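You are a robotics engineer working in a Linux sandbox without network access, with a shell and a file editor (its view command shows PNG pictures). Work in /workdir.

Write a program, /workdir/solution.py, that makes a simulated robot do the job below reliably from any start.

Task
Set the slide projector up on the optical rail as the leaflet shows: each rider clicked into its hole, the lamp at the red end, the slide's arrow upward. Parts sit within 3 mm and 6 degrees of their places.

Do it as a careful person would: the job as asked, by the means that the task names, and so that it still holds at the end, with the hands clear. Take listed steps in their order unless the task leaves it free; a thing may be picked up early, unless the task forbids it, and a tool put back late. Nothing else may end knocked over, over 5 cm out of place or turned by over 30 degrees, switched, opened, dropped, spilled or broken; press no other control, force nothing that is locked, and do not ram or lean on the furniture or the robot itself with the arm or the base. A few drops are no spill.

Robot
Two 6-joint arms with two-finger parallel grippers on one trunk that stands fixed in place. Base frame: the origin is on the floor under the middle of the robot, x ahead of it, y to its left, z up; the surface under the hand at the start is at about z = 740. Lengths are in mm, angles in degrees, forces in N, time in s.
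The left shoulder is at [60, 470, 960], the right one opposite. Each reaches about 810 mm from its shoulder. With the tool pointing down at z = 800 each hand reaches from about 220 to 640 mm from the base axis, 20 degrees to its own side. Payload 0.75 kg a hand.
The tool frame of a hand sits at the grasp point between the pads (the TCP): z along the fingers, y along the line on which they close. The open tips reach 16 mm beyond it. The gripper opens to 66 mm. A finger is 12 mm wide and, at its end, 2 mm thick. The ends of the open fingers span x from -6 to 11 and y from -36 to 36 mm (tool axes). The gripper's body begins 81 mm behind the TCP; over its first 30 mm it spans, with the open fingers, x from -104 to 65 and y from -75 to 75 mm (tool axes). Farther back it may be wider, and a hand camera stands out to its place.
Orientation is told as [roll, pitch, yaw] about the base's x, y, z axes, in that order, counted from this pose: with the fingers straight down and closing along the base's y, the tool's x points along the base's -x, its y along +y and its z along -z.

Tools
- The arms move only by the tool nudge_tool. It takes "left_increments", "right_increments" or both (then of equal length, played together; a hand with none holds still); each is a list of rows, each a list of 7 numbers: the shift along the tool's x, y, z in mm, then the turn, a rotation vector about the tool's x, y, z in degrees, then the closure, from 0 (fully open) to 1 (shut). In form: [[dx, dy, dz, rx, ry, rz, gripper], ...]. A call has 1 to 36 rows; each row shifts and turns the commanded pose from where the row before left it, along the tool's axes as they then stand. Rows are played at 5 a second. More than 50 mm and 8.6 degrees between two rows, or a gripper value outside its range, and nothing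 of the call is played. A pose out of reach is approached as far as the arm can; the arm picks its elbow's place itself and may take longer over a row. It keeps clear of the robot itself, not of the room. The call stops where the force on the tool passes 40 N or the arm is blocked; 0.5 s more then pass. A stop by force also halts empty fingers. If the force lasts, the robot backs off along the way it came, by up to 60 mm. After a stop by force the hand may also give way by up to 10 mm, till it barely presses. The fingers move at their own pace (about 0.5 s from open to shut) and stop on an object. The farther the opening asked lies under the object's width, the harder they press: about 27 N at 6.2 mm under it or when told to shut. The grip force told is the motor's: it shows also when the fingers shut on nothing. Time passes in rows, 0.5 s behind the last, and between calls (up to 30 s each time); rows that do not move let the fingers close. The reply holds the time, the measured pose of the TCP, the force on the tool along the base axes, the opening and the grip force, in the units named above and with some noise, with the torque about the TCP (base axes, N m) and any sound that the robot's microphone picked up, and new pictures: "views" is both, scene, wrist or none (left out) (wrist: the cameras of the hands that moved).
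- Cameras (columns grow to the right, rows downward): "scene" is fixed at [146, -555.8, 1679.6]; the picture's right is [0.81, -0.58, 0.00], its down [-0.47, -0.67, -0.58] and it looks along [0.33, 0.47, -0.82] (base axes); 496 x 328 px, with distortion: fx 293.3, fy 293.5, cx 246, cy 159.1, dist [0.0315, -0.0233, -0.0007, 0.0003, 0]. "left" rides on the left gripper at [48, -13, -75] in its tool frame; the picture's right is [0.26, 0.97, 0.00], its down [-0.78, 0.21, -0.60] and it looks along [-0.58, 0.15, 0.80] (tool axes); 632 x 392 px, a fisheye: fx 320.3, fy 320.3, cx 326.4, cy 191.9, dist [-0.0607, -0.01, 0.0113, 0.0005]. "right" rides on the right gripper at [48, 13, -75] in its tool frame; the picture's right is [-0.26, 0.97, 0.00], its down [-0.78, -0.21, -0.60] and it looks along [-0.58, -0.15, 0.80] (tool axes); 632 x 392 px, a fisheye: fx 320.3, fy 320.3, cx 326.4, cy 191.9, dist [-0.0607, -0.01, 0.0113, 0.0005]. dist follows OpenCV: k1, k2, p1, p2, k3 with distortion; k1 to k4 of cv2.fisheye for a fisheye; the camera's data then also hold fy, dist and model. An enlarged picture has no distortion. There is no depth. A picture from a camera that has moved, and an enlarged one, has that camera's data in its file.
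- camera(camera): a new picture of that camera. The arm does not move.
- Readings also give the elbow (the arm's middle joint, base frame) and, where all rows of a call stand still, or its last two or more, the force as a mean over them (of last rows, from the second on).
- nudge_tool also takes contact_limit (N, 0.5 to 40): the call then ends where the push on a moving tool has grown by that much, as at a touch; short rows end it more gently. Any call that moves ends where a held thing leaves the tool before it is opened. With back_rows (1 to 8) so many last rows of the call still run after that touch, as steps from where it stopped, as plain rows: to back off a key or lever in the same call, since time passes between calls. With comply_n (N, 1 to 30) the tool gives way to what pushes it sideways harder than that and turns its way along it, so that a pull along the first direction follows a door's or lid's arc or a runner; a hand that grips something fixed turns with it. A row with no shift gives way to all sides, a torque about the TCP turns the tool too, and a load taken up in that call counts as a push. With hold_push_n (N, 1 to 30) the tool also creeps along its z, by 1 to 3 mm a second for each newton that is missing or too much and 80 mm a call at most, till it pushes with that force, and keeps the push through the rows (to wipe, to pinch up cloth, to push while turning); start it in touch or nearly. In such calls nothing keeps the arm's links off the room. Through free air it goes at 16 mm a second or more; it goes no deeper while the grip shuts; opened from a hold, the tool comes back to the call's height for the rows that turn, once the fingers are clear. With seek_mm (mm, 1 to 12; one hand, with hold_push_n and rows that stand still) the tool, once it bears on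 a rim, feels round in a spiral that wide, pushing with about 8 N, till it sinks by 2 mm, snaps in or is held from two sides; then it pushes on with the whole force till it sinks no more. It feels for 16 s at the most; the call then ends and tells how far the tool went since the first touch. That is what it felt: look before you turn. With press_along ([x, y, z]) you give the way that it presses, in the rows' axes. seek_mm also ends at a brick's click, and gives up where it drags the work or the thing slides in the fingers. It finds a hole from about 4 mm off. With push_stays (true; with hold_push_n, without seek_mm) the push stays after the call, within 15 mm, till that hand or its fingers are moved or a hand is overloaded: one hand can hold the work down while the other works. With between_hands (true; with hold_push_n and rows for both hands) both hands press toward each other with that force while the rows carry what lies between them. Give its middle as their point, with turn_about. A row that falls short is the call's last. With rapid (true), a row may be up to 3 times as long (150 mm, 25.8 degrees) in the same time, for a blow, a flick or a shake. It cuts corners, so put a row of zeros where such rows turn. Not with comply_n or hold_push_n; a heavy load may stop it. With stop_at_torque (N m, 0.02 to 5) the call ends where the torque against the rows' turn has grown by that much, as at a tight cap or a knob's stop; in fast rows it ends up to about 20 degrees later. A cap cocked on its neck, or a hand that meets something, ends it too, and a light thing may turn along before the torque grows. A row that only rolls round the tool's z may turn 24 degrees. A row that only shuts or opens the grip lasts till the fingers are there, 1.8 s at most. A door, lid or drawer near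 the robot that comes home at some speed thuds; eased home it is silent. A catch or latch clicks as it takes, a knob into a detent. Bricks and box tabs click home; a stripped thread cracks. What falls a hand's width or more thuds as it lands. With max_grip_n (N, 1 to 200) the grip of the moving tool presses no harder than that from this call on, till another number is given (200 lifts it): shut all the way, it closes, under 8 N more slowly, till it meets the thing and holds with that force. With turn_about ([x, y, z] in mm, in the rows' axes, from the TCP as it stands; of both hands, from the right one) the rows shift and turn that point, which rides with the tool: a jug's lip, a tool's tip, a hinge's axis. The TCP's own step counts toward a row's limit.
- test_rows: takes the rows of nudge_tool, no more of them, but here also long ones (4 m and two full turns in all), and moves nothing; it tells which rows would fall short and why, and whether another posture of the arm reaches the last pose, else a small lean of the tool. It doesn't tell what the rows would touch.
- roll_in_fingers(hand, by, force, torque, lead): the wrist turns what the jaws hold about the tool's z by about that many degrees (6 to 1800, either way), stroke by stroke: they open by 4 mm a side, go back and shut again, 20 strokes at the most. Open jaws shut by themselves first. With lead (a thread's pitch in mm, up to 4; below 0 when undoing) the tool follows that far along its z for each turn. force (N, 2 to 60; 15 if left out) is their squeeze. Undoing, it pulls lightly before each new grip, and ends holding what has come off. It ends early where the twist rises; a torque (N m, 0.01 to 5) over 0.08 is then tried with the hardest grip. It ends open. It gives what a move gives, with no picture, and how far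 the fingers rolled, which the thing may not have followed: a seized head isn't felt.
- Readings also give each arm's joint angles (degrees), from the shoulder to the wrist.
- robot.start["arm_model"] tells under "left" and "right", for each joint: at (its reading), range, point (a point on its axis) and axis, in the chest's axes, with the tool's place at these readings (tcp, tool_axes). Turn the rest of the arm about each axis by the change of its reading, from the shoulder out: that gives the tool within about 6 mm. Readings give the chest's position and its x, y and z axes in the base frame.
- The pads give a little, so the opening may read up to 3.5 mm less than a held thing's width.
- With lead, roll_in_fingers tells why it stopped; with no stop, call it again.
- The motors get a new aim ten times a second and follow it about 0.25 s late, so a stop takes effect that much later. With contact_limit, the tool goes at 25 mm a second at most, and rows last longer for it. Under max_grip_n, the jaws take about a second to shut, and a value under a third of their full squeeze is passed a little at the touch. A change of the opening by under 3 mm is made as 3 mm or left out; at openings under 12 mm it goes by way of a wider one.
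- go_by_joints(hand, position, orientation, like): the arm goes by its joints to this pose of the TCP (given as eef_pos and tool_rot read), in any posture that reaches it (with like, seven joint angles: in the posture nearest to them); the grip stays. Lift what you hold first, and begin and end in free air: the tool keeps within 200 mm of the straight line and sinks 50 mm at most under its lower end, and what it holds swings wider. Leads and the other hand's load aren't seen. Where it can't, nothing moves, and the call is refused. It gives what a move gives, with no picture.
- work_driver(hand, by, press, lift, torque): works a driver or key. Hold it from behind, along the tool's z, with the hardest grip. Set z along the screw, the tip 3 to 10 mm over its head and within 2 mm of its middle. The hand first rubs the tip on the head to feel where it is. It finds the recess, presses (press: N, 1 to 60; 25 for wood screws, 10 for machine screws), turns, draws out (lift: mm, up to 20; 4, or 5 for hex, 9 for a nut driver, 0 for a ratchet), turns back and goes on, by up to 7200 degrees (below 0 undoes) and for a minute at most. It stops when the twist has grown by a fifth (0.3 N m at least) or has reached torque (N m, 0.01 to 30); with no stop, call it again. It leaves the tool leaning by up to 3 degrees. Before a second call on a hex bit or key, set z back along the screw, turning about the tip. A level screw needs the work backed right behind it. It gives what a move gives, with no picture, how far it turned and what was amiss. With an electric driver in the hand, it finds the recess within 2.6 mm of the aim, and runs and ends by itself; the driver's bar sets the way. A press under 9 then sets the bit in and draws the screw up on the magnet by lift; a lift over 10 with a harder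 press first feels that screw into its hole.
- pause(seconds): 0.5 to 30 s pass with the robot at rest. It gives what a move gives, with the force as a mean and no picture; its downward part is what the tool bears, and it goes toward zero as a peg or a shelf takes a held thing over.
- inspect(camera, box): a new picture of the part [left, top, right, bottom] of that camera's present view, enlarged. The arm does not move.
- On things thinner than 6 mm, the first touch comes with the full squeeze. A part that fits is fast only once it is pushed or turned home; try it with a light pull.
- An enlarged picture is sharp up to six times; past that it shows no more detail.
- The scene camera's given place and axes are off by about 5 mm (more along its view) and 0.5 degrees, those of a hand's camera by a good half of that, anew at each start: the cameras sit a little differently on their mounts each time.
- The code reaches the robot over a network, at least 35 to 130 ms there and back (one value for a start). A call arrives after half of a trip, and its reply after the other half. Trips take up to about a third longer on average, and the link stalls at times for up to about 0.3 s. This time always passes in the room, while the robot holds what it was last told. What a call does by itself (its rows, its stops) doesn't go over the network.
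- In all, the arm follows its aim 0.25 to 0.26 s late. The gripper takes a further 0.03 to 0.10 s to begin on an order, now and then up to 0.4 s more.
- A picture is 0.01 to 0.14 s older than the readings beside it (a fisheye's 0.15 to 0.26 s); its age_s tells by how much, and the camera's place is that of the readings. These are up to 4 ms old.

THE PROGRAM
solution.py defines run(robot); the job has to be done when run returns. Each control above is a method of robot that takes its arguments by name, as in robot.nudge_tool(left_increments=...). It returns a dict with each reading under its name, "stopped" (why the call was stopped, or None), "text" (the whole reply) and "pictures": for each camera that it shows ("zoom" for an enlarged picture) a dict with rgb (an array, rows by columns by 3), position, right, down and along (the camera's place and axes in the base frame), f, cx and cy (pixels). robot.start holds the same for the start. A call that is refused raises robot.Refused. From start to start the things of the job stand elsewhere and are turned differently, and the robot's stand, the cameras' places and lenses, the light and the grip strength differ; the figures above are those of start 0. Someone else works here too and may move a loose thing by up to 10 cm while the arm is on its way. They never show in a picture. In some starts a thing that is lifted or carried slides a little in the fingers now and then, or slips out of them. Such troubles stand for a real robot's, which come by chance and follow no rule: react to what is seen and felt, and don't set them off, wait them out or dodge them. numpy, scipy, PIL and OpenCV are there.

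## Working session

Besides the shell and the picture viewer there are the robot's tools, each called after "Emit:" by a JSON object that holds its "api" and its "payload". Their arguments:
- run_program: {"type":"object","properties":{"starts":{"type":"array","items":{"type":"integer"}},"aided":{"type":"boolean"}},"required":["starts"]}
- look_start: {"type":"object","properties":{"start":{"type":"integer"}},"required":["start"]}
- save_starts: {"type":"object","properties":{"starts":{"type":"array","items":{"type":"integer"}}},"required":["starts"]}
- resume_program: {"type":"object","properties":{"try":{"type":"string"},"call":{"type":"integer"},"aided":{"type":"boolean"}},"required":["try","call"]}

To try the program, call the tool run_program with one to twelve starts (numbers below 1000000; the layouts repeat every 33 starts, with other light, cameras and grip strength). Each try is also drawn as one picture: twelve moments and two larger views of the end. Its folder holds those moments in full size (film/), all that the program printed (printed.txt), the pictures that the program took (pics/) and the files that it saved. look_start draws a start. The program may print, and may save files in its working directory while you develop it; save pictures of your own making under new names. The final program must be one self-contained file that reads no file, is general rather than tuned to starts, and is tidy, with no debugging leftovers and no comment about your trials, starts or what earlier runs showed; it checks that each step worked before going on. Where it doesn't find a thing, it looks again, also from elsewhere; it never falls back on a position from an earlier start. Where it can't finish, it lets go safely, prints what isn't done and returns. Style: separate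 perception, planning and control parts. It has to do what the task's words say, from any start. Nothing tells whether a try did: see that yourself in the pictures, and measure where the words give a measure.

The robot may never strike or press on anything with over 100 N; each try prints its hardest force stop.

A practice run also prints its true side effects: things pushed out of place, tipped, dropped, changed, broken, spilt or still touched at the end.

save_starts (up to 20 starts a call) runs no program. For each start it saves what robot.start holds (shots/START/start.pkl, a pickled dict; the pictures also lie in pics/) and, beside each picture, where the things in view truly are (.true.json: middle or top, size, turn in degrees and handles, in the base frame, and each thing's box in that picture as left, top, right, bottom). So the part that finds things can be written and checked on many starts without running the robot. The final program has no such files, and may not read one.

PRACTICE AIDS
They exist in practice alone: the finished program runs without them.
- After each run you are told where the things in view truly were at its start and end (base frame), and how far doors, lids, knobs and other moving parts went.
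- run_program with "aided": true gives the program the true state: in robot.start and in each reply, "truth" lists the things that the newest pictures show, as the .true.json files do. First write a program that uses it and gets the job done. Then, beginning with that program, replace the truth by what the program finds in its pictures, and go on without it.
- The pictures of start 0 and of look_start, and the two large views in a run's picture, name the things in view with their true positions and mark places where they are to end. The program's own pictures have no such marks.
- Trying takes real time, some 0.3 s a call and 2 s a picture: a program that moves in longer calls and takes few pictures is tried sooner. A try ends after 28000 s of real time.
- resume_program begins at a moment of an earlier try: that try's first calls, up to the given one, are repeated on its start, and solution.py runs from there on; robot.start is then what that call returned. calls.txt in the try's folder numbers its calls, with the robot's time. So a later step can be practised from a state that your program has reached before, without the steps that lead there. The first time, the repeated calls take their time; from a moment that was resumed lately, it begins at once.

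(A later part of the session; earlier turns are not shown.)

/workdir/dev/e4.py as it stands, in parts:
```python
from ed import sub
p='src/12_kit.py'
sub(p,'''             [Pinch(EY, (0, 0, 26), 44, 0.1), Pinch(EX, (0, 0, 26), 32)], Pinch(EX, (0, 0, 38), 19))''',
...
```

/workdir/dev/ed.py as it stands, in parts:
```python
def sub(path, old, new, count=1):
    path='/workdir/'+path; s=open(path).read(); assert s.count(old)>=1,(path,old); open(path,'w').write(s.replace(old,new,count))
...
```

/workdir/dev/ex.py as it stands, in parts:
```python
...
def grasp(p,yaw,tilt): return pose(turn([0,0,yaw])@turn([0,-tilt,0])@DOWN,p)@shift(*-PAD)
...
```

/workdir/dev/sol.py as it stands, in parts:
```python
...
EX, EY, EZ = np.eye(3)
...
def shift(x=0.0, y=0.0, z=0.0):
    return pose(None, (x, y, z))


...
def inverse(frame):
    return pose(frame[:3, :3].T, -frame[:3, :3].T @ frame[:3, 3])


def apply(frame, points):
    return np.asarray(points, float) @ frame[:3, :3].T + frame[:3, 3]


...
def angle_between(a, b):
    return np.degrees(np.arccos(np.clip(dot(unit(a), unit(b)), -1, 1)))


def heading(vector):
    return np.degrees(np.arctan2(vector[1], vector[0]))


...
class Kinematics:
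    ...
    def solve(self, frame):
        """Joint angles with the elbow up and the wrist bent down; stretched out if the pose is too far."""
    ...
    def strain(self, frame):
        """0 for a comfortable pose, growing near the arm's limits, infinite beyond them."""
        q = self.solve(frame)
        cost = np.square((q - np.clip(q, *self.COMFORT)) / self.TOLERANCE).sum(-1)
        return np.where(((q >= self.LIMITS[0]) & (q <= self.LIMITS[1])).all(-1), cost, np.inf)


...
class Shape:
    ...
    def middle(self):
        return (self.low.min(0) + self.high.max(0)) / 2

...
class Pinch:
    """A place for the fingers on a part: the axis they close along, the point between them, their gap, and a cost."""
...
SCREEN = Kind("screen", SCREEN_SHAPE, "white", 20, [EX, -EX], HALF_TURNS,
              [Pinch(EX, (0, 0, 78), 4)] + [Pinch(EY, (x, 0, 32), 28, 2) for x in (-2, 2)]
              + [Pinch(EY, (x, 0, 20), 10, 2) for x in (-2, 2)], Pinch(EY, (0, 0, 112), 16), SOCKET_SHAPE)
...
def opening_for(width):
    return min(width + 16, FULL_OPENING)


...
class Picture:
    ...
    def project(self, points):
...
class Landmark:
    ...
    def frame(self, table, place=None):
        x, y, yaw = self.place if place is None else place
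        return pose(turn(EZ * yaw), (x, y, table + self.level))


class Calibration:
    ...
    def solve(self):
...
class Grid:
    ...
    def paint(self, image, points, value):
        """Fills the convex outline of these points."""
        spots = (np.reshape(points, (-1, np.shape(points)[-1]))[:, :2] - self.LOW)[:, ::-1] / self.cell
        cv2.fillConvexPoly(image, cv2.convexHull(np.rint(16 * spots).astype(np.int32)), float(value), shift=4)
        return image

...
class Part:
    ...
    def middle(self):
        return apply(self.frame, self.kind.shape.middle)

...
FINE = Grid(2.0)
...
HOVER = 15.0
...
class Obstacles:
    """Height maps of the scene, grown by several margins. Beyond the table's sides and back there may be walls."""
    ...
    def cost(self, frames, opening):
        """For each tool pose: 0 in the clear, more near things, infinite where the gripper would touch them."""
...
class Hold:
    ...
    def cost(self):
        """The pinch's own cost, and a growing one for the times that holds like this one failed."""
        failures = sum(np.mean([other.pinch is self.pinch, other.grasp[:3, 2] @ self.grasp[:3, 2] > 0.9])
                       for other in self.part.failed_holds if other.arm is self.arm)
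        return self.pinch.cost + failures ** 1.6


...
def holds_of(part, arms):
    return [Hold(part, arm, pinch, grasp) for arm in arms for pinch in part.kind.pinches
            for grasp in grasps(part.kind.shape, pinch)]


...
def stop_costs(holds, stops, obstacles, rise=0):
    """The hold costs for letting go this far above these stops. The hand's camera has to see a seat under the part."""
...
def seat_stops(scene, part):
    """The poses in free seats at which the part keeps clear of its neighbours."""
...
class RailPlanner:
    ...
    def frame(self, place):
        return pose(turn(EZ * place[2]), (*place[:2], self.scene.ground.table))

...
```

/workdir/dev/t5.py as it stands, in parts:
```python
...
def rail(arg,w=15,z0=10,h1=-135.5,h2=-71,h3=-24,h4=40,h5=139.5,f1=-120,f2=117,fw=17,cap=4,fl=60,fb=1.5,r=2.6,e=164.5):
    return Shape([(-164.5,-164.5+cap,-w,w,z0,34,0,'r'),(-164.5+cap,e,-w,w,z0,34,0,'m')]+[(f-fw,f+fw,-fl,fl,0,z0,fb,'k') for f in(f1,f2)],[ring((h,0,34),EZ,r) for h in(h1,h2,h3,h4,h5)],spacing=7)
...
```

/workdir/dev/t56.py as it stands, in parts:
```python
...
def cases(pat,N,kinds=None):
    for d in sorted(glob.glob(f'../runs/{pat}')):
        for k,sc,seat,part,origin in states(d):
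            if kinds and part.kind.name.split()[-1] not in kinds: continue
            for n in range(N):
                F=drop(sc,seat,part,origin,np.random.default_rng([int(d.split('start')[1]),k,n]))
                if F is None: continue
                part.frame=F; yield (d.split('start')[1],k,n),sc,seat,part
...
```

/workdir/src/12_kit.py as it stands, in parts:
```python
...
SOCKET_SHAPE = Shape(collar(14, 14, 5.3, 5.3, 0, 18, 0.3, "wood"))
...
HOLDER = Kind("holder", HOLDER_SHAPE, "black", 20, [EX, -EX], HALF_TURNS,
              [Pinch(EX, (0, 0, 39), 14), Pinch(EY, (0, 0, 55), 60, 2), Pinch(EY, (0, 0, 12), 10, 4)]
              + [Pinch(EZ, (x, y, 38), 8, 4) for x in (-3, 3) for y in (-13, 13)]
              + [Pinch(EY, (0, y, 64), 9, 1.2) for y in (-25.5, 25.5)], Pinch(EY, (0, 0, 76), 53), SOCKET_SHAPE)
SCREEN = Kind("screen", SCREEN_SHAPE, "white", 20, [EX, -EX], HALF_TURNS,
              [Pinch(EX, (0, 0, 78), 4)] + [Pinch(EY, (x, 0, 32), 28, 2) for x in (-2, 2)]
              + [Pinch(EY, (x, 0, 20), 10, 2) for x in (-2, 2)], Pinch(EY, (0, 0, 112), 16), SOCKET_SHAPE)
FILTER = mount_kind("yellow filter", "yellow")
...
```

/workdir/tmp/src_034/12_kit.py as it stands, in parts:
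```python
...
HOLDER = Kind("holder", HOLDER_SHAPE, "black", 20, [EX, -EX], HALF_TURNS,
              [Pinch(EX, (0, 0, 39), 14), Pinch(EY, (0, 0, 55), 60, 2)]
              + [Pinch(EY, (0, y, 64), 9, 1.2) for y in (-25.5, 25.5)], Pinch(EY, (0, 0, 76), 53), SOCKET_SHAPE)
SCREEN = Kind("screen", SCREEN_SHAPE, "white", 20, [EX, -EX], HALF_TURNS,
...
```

```bash
cd /workdir/dev; cat > t60.py <<'EOF'
from t56 import *
for pat in ('034_start250','034_start252','030_start244'):
  for key,sc,seat,part in cases(pat,1,['screen']):
    ob=Obstacles(sc,part); H=[h for h in holds_of(part,arms) if h.pinch.width>4]; print(key,(sc.rail.frame@seat.frame)[:3,3])
    rows=[]
    for st in seat_stops(sc,part):
        for h in H:
            T=st.frame@h.grasp; sl=angle_between(T[:3,2],-EZ)
            if sl<95:
                mouth=(inverse(st.twist)@shift(z=-HOVER-10))[:,3]; m=h.arm.eye.lens.project((np.linalg.inv(h.grasp@h.arm.eye.mount)[:3]@mouth)[None])[0,1]
                rows.append(((sl/50)**4+(T[2,0]+.25)**2+h.arm.links.strain(T),hs(h,st.frame),round(heading(st.twist[:3,0])),h.arm.links.solve(T).round(),ob.cost(T[None],opening_for(h.width)),ob.cost((shift(z=6)@T)[None],opening_for(h.width)),round(m)))
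    for r in sorted(rows,key=lambda r:r[0])[:24:2]: print('  ',*r)
EOF
python3 t60.py
```

```text
('250', 9, 0) [ 348.   -215.5   779.14]
   2.472624072775706 r4/60 180 [ 57.  55.  70. -30. 107. 152.] [inf] [inf] 27
   2.550830337748912 r4/60 90 [  28.   57.   66.   26.  111. -155.] [inf] [inf] 27
   2.746513287596453 r4/60 0 [  14.   30.  132.   92.   57. -158.] [inf] [inf] 27
   2.768322546627209 l4/60 180 [ 60.  68.  44.  67.  28. -80.] [inf] [inf] 18
   3.1615081238942793 r4/60 -90 [  68.   28.  136. -103.   55.  162.] [inf] [inf] 27
   3.3191127018922155 r4/-60 90 [ 28.  59.  64.  26. 112.  25.] [inf] [inf] 201
   3.319112701892221 r3/-60 0 [ 57.  56.  69. -30. 108. -28.] [inf] [inf] 201
   3.3207641377426182 r4/-60 0 [ 13.  31. 132.  92.  58.  21.] [inf] [inf] 201
   3.36758786709662 r4/-60 -90 [  68.   29.  136. -103.   56.  -16.] [inf] [inf] 201
   3.5893361555504972 l4/-60 180 [60. 67. 46. 69. 28. 97.] [inf] [inf] 191
   3.7771352757218843 r1/68 0 [ 57.  59.  66. -33. 115. 151.] [inf] [inf] -9
   3.781456675737487 r3/68 0 [ 57.  60.  65. -33. 114. 151.] [inf] [inf] 21
('252', 9, 0) [ 428.   -191.5   780.49]
   2.453087298107777 r4/60 0 [  14.   36.  113.   85.   57. -144.] [inf] [inf] 27
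   2.5757920065313207 r4/60 -90 [  57.   32.  123. -108.   49.  153.] [inf] [inf] 27
   3.3191127018922155 r4/-60 0 [ 14.  37. 113.  85.  57.  35.] [inf] [inf] 201
   3.4083868533424715 r4/-60 -90 [  57.   33.  124. -108.   50.  -26.] [inf] [inf] 201
   3.7756198743376315 r1/68 180 [  13.   38.  113.   89.   64. -148.] [0.55] [0.4] -9
   3.7756979950674046 r3/68 180 [  13.   40.  112.   90.   64. -150.] [inf] [inf] 21
   4.207344879337068 r1/68 90 [  58.   34.  124. -111.   58.  158.] [0.4] [0.08] -9
   4.373105428640426 r3/68 90 [  58.   36.  124. -112.   58.  160.] [inf] [inf] 21
   4.699499406848918 r1/-68 180 [ 12.  39. 113.  90.  65.  31.] [inf] [inf] 225
   4.699516535740987 r3/-68 180 [ 12.  41. 112.  90.  65.  29.] [inf] [inf] 214
   4.699641741225425 r4/-68 180 [ 13.  41. 112.  91.  64.  29.] [inf] [inf] 222
   4.830623872739681 r1/-68 90 [  59.   35.  124. -112.   58.  -21.] [1.46] [0.4] 225
('244', 9, 0) [ 356.   -247.5   779.51]
   2.477734940515999 r4/60 180 [ 54.  52.  78. -31. 103. 152.] [inf] [inf] 27
   2.719026616633186 r4/60 0 [   8.   30.  131.   86.   59. -158.] [inf] [inf] 27
   2.749746470042746 r4/60 90 [  25.   56.   69.   23.  111. -158.] [inf] [inf] 27
   3.3191127018922155 r4/-60 0 [  7.  31. 131.  86.  60.  21.] [inf] [inf] 201
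   3.3191127018922155 r4/-60 180 [ 54.  53.  77. -31. 103. -27.] [inf] [inf] 201
   3.319112701892221 r3/-60 180 [  7.  31. 131.  86.  60.  21.] [inf] [inf] 201
   3.5181918680097106 r4/-60 -90 [  64.   28.  142. -110.   56.  -12.] [inf] [inf] 201
   3.7845081908304574 r1/68 0 [ 55.  55.  74. -35. 110. 151.] [inf] [inf] -9
   3.7938452123314392 r3/68 0 [ 55.  56.  73. -34. 109. 152.] [inf] [inf] 21
   3.9353463265560373 r4/60 -90 [  63.   27.  142. -110.   55.  167.] [inf] [inf] 27
   3.9691497339720008 r1/68 -90 [  24.   60.   63.   26.  120. -157.] [0.4] [0.08] -9
   3.996830130610531 r3/68 -90 [  24.   61.   63.   26.  119. -157.] [inf] [inf] 21
```

```bash
cd /workdir/dev; cat > t60.py <<'EOF'
from t56 import *
C=[Pinch(EY,(x,0,z),28) for x in (0,2,4,6) for z in (30,31,32,33)]+[Pinch(EY,(x,0,z),10) for x in (0,2,4) for z in (23,24,25,26)]
R=[]
for key,sc,seat,part in cases('034*',1,['screen']):
    ob=Obstacles(sc,part); r=[]
    for p in C:
        SCREEN.pinches=[p]; H=[h for h in holds_of(part,arms) if h.grasp[0,2]<-.7]
        r.append(stop_costs(H,seat_stops(sc,part),ob).min() if H else np.inf)
    R.append(r)
for p,r in zip(C,np.array(R).T): print(p.point,p.width,r.round(1))
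EOF
python3 t60.py
```

```text
(0, 0, 30) 28 [3.9 4.1 3.9 3.9 3.9 4.4 4.4 4.  4.  3.9 4.2 3.9]
(0, 0, 31) 28 [3.7 3.9 3.8 3.7 3.7 4.3 4.3 3.9 3.9 3.7 4.1 3.7]
(0, 0, 32) 28 [inf inf inf inf inf inf inf inf inf inf inf inf]
(0, 0, 33) 28 [inf inf inf inf inf inf inf inf inf inf inf inf]
(2, 0, 30) 28 [2.6 2.7 2.6 2.6 2.6 3.2 3.2 2.8 2.7 2.6 2.6 2.6]
(2, 0, 31) 28 [2.5 2.6 2.5 2.5 2.5 3.1 3.1 2.7 2.6 2.5 2.5 2.5]
(2, 0, 32) 28 [inf 6.4 6.3 inf 6.3 6.7 6.7 6.3 6.4 inf 6.6 inf]
(2, 0, 33) 28 [inf 6.1 6.  inf 5.9 6.4 6.4 6.  6.1 inf 6.3 inf]
(4, 0, 30) 28 [1.7 1.7 1.7 1.7 1.7 1.7 1.7 1.7 1.7 1.7 1.7 1.7]
(4, 0, 31) 28 [1.6 1.6 1.6 1.6 1.6 1.7 1.6 1.7 1.6 1.6 1.6 1.6]
(4, 0, 32) 28 [2.4 2.5 2.4 2.4 2.4 6.7 6.7 2.6 2.5 2.4 2.4 2.4]
(4, 0, 33) 28 [2.3 2.4 2.3 2.3 2.3 6.4 6.4 2.5 2.4 2.3 2.3 2.3]
(6, 0, 30) 28 [1.5 1.5 1.5 1.5 1.5 1.5 1.5 1.5 1.5 1.5 1.5 1.5]
(6, 0, 31) 28 [1.5 1.5 1.5 1.5 1.5 1.5 1.5 1.5 1.5 1.5 1.5 1.5]
(6, 0, 32) 28 [1.6 1.6 1.6 1.6 1.6 1.6 1.6 1.6 1.6 1.6 1.6 1.6]
(6, 0, 33) 28 [1.6 1.6 1.6 1.6 1.6 1.6 1.6 1.6 1.6 1.6 1.6 1.6]
(0, 0, 23) 10 [inf inf inf inf inf inf inf inf inf inf inf inf]
(0, 0, 24) 10 [inf inf inf inf inf inf inf inf inf inf inf inf]
(0, 0, 25) 10 [inf inf inf inf inf inf inf inf inf inf inf inf]
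(0, 0, 26) 10 [inf inf inf inf inf inf inf inf inf inf inf inf]
(2, 0, 23) 10 [inf inf inf inf inf inf inf inf inf inf inf inf]
(2, 0, 24) 10 [inf inf inf inf inf inf inf inf inf inf inf inf]
(2, 0, 25) 10 [inf inf inf inf inf inf inf inf inf inf inf inf]
(2, 0, 26) 10 [inf inf inf inf inf inf inf inf inf inf inf inf]
(4, 0, 23) 10 [inf inf inf inf inf inf inf inf inf inf inf inf]
(4, 0, 24) 10 [inf inf inf inf inf inf inf inf inf inf inf inf]
(4, 0, 25) 10 [inf inf inf inf inf inf inf inf inf inf inf inf]
(4, 0, 26) 10 [inf inf inf inf inf inf inf inf inf inf inf inf]
```

```bash
cd /workdir/dev; cat > e5.py <<'EOF'
from ed import sub
p='src/12_kit.py'
sub(p,'''              [Pinch(EX, (0, 0, 39), 14), Pinch(EY, (0, 0, 55), 60, 2), Pinch(EY, (0, 0, 12), 10, 4)]
              + [Pinch(EZ, (x, y, 38), 8, 4) for x in (-3, 3) for y in (-13, 13)]
''','''              [Pinch(EX, (0, 0, 39), 14), Pinch(EY, (0, 0, 55), 60, 2)]
''')
sub(p,'''              [Pinch(EX, (0, 0, 78), 4)] + [Pinch(EY, (x, 0, 32), 28, 2) for x in (-2, 2)]
              + [Pinch(EY, (x, 0, 20), 10, 2) for x in (-2, 2)], Pinch(EY, (0, 0, 112), 16), SOCKET_SHAPE)''',
'''              [Pinch(EX, (0, 0, 78), 4), Pinch(EY, (0, 0, 23), 10, 1)]
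              + [Pinch(EY, (x, 0, 33), 28, 2) for x in (-5, 5)], Pinch(EY, (0, 0, 112), 16), SOCKET_SHAPE)''')
EOF
python3 e5.py; cd ..; ./build.sh; cd dev; cat > t61.py <<'EOF'
from t56 import *
ims=[]
for pat,k in (('034_start255',7),('034_start257',6),('034_start258',7),('034_start260',7),('030_start240',7),('030_start243',6),('034_start250',12),('034_start260',10),('030_start241',13),('034_start254',12),('034_start250',2),('030_start239',9)):
  for key,sc,seat,part in cases(pat,1):
    if key[1]!=k: continue
    ob=Obstacles(sc,part); im=np.clip((ob.layers[...,0]-730)*1.6,0,255).astype(np.uint8); im=np.dstack([im]*3); r=np.ascontiguousarray(im[...,2])
    for b in apply(part.frame,part.kind.shape.corners): FINE.paint(r,b,255)
    im[...,2]=r; c=((part.middle[:2]-FINE.LOW)/2).astype(int); ims.append(cv2.resize(im[c[0]-80:c[0]+80,c[1]-80:c[1]+80][::-1,::-1],None,fx=2,fy=2,interpolation=0))
cv2.imwrite('../tmp/a.png',np.vstack([np.hstack(ims[i:i+4]) for i in range(0,12,4)]))
EOF
export OMP_NUM_THREADS=1 OPENBLAS_NUM_THREADS=1; (timeout 570 python3 t56.py '03[04]*' 1 screen > ../tmp/mc1.txt & python3 t61.py; wait); cat ../tmp/mc1.txt
```

```text
('242', 9, 0) screen NOTAKE [ 584. -469.  753.] in rail [403. 136.] up [1. 0. 0.] cost inf take inf
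('252', 9, 0) screen NOWAY [ 576. -272.  755.] in rail [224. 148.] up [-1.  0.  0.] cost inf take 0.4
screen {'ok': 19, 'hard': 2, 'NOTAKE': 1, 'NOWAY': 1, 'blocker': 1}
15.74208116531372
```

View /workdir/tmp/a.png

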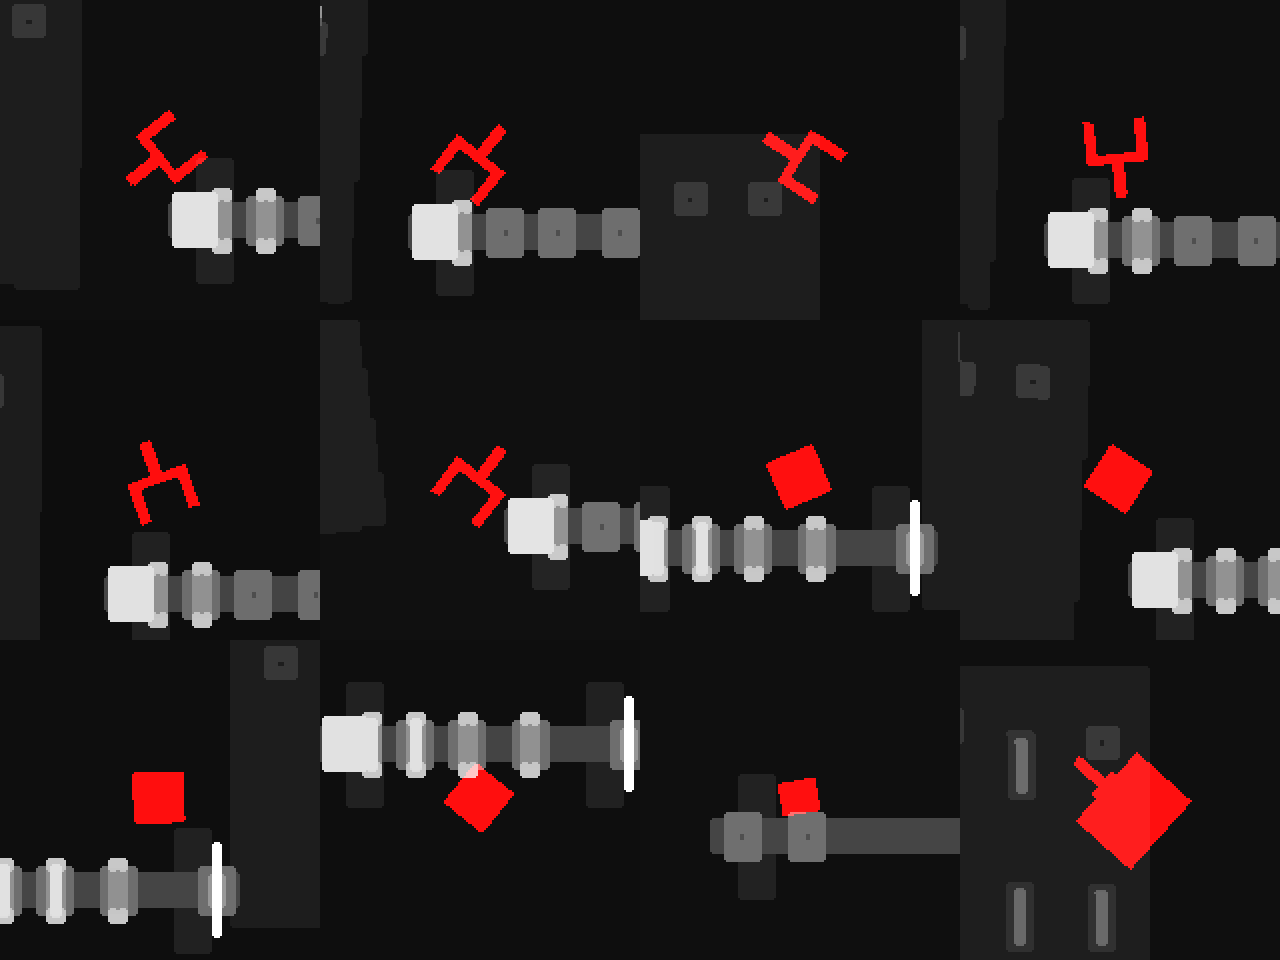

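```bash
cd /workdir && ls runs | tail -15 && cat build.sh mk.sh mka.sh && wc -l src/*.py
```

```text
033_start188
033_start237
033_start246
034_start250
034_start251
034_start252
034_start253
034_start254
034_start255
034_start256
034_start257
034_start258
034_start259
034_start260
034_start261
#!/bin/bash
cd /workdir; python3 - <<'P'
import glob
open('dev/sol.py','w').write('\n\n'.join(open(f).read().rstrip()+'\n' for f in sorted(glob.glob('src/*.py'))))
P
#!/bin/bash
cd /workdir; ./build.sh; cat dev/sol.py dev/hooks.py > solution.py
#!/bin/bash
# aided build with injection config $1
cd /workdir; ./build.sh; cat dev/sol.py dev/hooks.py dev/aided.py > solution.py; echo "_INJECT = ${1:-{\}}" >> solution.py; python3 -c "import ast;ast.parse(open('solution.py').read())"; tail -1 solution.py
   107 src/00_head.py
    71 src/05_kin.py
   117 src/10_shape.py
    96 src/12_kit.py
    39 src/15_gripper.py
   229 src/20_picture.py
   125 src/25_eye.py
   134 src/30_ground.py
   154 src/35_find.py
   185 src/40_scene.py
   255 src/50_plan.py
    92 src/55_haul.py
   171 src/60_arm.py
   208 src/70_scout.py
   318 src/80_hand.py
   194 src/90_job.py
  2495 total
```

```bash
cd /workdir && cat src/90_job.py
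```

```text
# =============================================================================
# The job
# =============================================================================

class Builder:
    """Works through the leaflet, and gets out of trouble where a step fails."""

    TRIES, PRESSES, ROUNDS, PATIENCE = 9, 4, 4, 45

    def __init__(self, robot):
        link = Link(robot)
        self.arms = [Arm(link, "left"), Arm(link, "right")]
        self.scene = Scene()
        self.mover = Mover(self.arms, self.scene)
        self.scout, self.fitter = Scout(self.mover), Fitter(self.mover)
        self.troubles, self.patience = 0, self.PATIENCE

    def persist(self, step, *arguments):
        """Repeats a step till it says that nothing is left to do, and tells whether it did."""
        for _ in range(min(self.TRIES, self.patience)):
            try:
                self.recover()
                finished = step(*arguments)
                self.troubles = 0
                if finished:
                    return True
            except (Trouble, ValueError, cv2.error) as trouble:
                print(f"Trying again: {trouble}.")
                self.troubles += 1
                self.patience -= 1
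        return False

    def recover(self):
        """Gets the hands clear after trouble, and looks for what is lost."""
        scene = self.scene
        if scene.ground is None:
            return
        if self.troubles:
            self.clear_hands(keep_load=self.troubles < 3)
        if scene.rail.lost:
            self.scout.audit()
        for part in scene.parts:
            if part.lost and not part.sought:
                self.put_away()
                self.scout.search_for(part)

    def clear_hands(self, keep_load):
        """Takes empty hands away from what they may touch, and notes a load that has fallen."""
        mover, fitter, hold = self.mover, self.fitter, self.mover.hold
        if hold:
            hold.arm.play([], rest=4)
            fitter.load_corners()
            if not fitter.has_load():
                mover.hold = None
                self.scene.lose(hold.part)
            elif not keep_load:
                hold.part.failed_holds.append(hold)
                self.put_away()
        for arm in mover.away if mover.hold is None else ():
            if Obstacles(self.scene).cost(arm.pose[None], arm.opening)[0] > 0:
                fitter.release(arm, arm.opening - 8)

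    def put_away(self):
        """Lays down what is held, as it is held, on the nearest free spot."""
        hold, scene = self.mover.hold, self.scene
        if hold is None:
            return
        self.fitter.load_corners()
        part, shape = hold.part, hold.part.kind.shape
        spot = min((apply(stop.frame, shape.middle) for stop in table_stops(scene, part, [hold.arm] * 2)),
                   key=lambda spot: length(spot - part.middle), default=part.middle)
        floor, shoulder = scene.floors(spot)[0], hold.arm.links.shoulder
        attitude = turn(EZ * (heading(spot - shoulder) - heading(part.middle - shoulder))) @ part.frame[:3, :3]
        self.mover.move(hold.arm, lay(shape, attitude, spot, floor + 30) @ hold.grasp)
        self.fitter.lower(floor)
        scene.lose(part)

    def carry(self, parts, goals_of):
        """Takes the handiest of these parts one leg toward its goals. Tells whether there was a way."""
        scene, fitter = self.scene, self.fitter
        if self.mover.hold and self.mover.hold.part not in parts:
            self.put_away()
            return True
        if self.mover.hold is None:
            leg = min((plan_carry(scene, part, self.arms, goals_of(part)) for part in parts), key=lambda leg: leg.cost)
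            if leg.cost > HARDEST:
                return False
            fitter.pick(leg.hold)
        hold = self.mover.hold
        leg = plan_carry(scene, hold.part, self.arms, goals_of(hold.part), hold)
        if leg.cost > HARDEST:
            hold.part.failed_holds.append(hold)
            self.put_away()
            raise Trouble(f"the {hold.part.kind.name} could not be brought to its place as it was held")
        if leg.stop.seat:
            fitter.insert(leg.stop)
        else:
            fitter.set_down(leg.stop.frame)
        return True

    def move_aside(self, parts, area):
        """Takes one of these parts out of an area, if it can be with the same side up."""
        def goals_of(part):
            stops = table_stops(self.scene, part, self.arms, area)
            return [stop for stop in stops if stop.frame[2, :3] @ part.frame[2, :3] > 0.6] or stops

        return self.carry(parts, goals_of)

    def make_room(self, part, goals):
        blocker = find_blocker(self.scene, part, self.arms, goals)
        return blocker is not None and self.move_aside([blocker], length(GROUND.places - part.middle[:2]) < 220)

    def survey(self):
        for arm in self.arms:
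            arm.anchor()
        self.scout.survey()
        return True

    def bring_rail(self):
        move = RailPlanner(self.scene, self.arms).next_move()
        if move is None:
            return True
        hold, frames, blockers = move
        if not blockers and self.mover.hold is None:
            self.fitter.haul(hold, frames)
            return False
        swept = np.any([length(GROUND.places - frame[:2, 3]) < 170 for frame in frames], axis=0)
        return not self.move_aside(blockers, swept)

    def fill(self, seat):
        scene = self.scene
        if scene.is_done(seat) or not scene.is_ready(seat):
            return True
        if scene.is_filled(seat):
            if scene.occupant(seat).presses >= self.PRESSES:
                return True
            self.put_away()
            self.fitter.press(plan_press(scene, scene.occupant(seat), self.arms))
            return False

        def goals_of(part):
            return [stop for stop in seat_stops(scene, part)
                    if stop.seat is seat and seat.accepts(part.kind, stop.twist)]

        parts = sorted((part for part in scene.parts if part.kind is seat.kind and not part.lost
                        and not (part.seat and scene.is_filled(part.seat))),
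                       key=lambda part: part.middle @ scene.rail.frame[:3, 0])
        arms = [nearest_arm(self.arms, part.middle) for part in parts]
        handiest = [part for part, arm in zip(parts, arms) if arm is arms[0] or self.mover.hold]
        return not parts or not (self.carry(handiest, goals_of) or self.carry(parts, goals_of)
                                 or self.make_room(parts[0], goals_of(parts[0])))

    def check(self):
        self.put_away()
        self.scout.audit()
        for part in self.scene.parts:
            part.sought, part.presses = False, min(part.presses, self.PRESSES - 1)
        return True

    def withdraw(self):
        """Lays down what is held and parks both arms."""
        for _ in range(3):
            try:
                if self.scene.ground:
                    self.clear_hands(keep_load=False)
                for arm in self.mover.away:
                    self.mover.park(arm)
                return
            except Trouble as trouble:
                print(f"Trying again: {trouble}.")

    def undone(self):
        return [seat.name for seat in self.scene.seats if not self.scene.is_done(seat)]

    def build(self):
        """Tells whether a last look bore out what is known of the scene."""
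        if not self.persist(self.survey):
            return False
        self.persist(self.bring_rail)
        for _ in range(self.ROUNDS):
            for seat in self.scene.seats:
                self.persist(self.fill, seat)
            if self.persist(self.check) and not self.undone():
                return True
        return False


def run(robot):
    builder, done = Builder(robot), False
    try:
        done = builder.build()
    finally:
        builder.withdraw()
        print("The projector is set up." if done else "Not done: " + ", ".join(builder.undone() or ["the last check"]))
```

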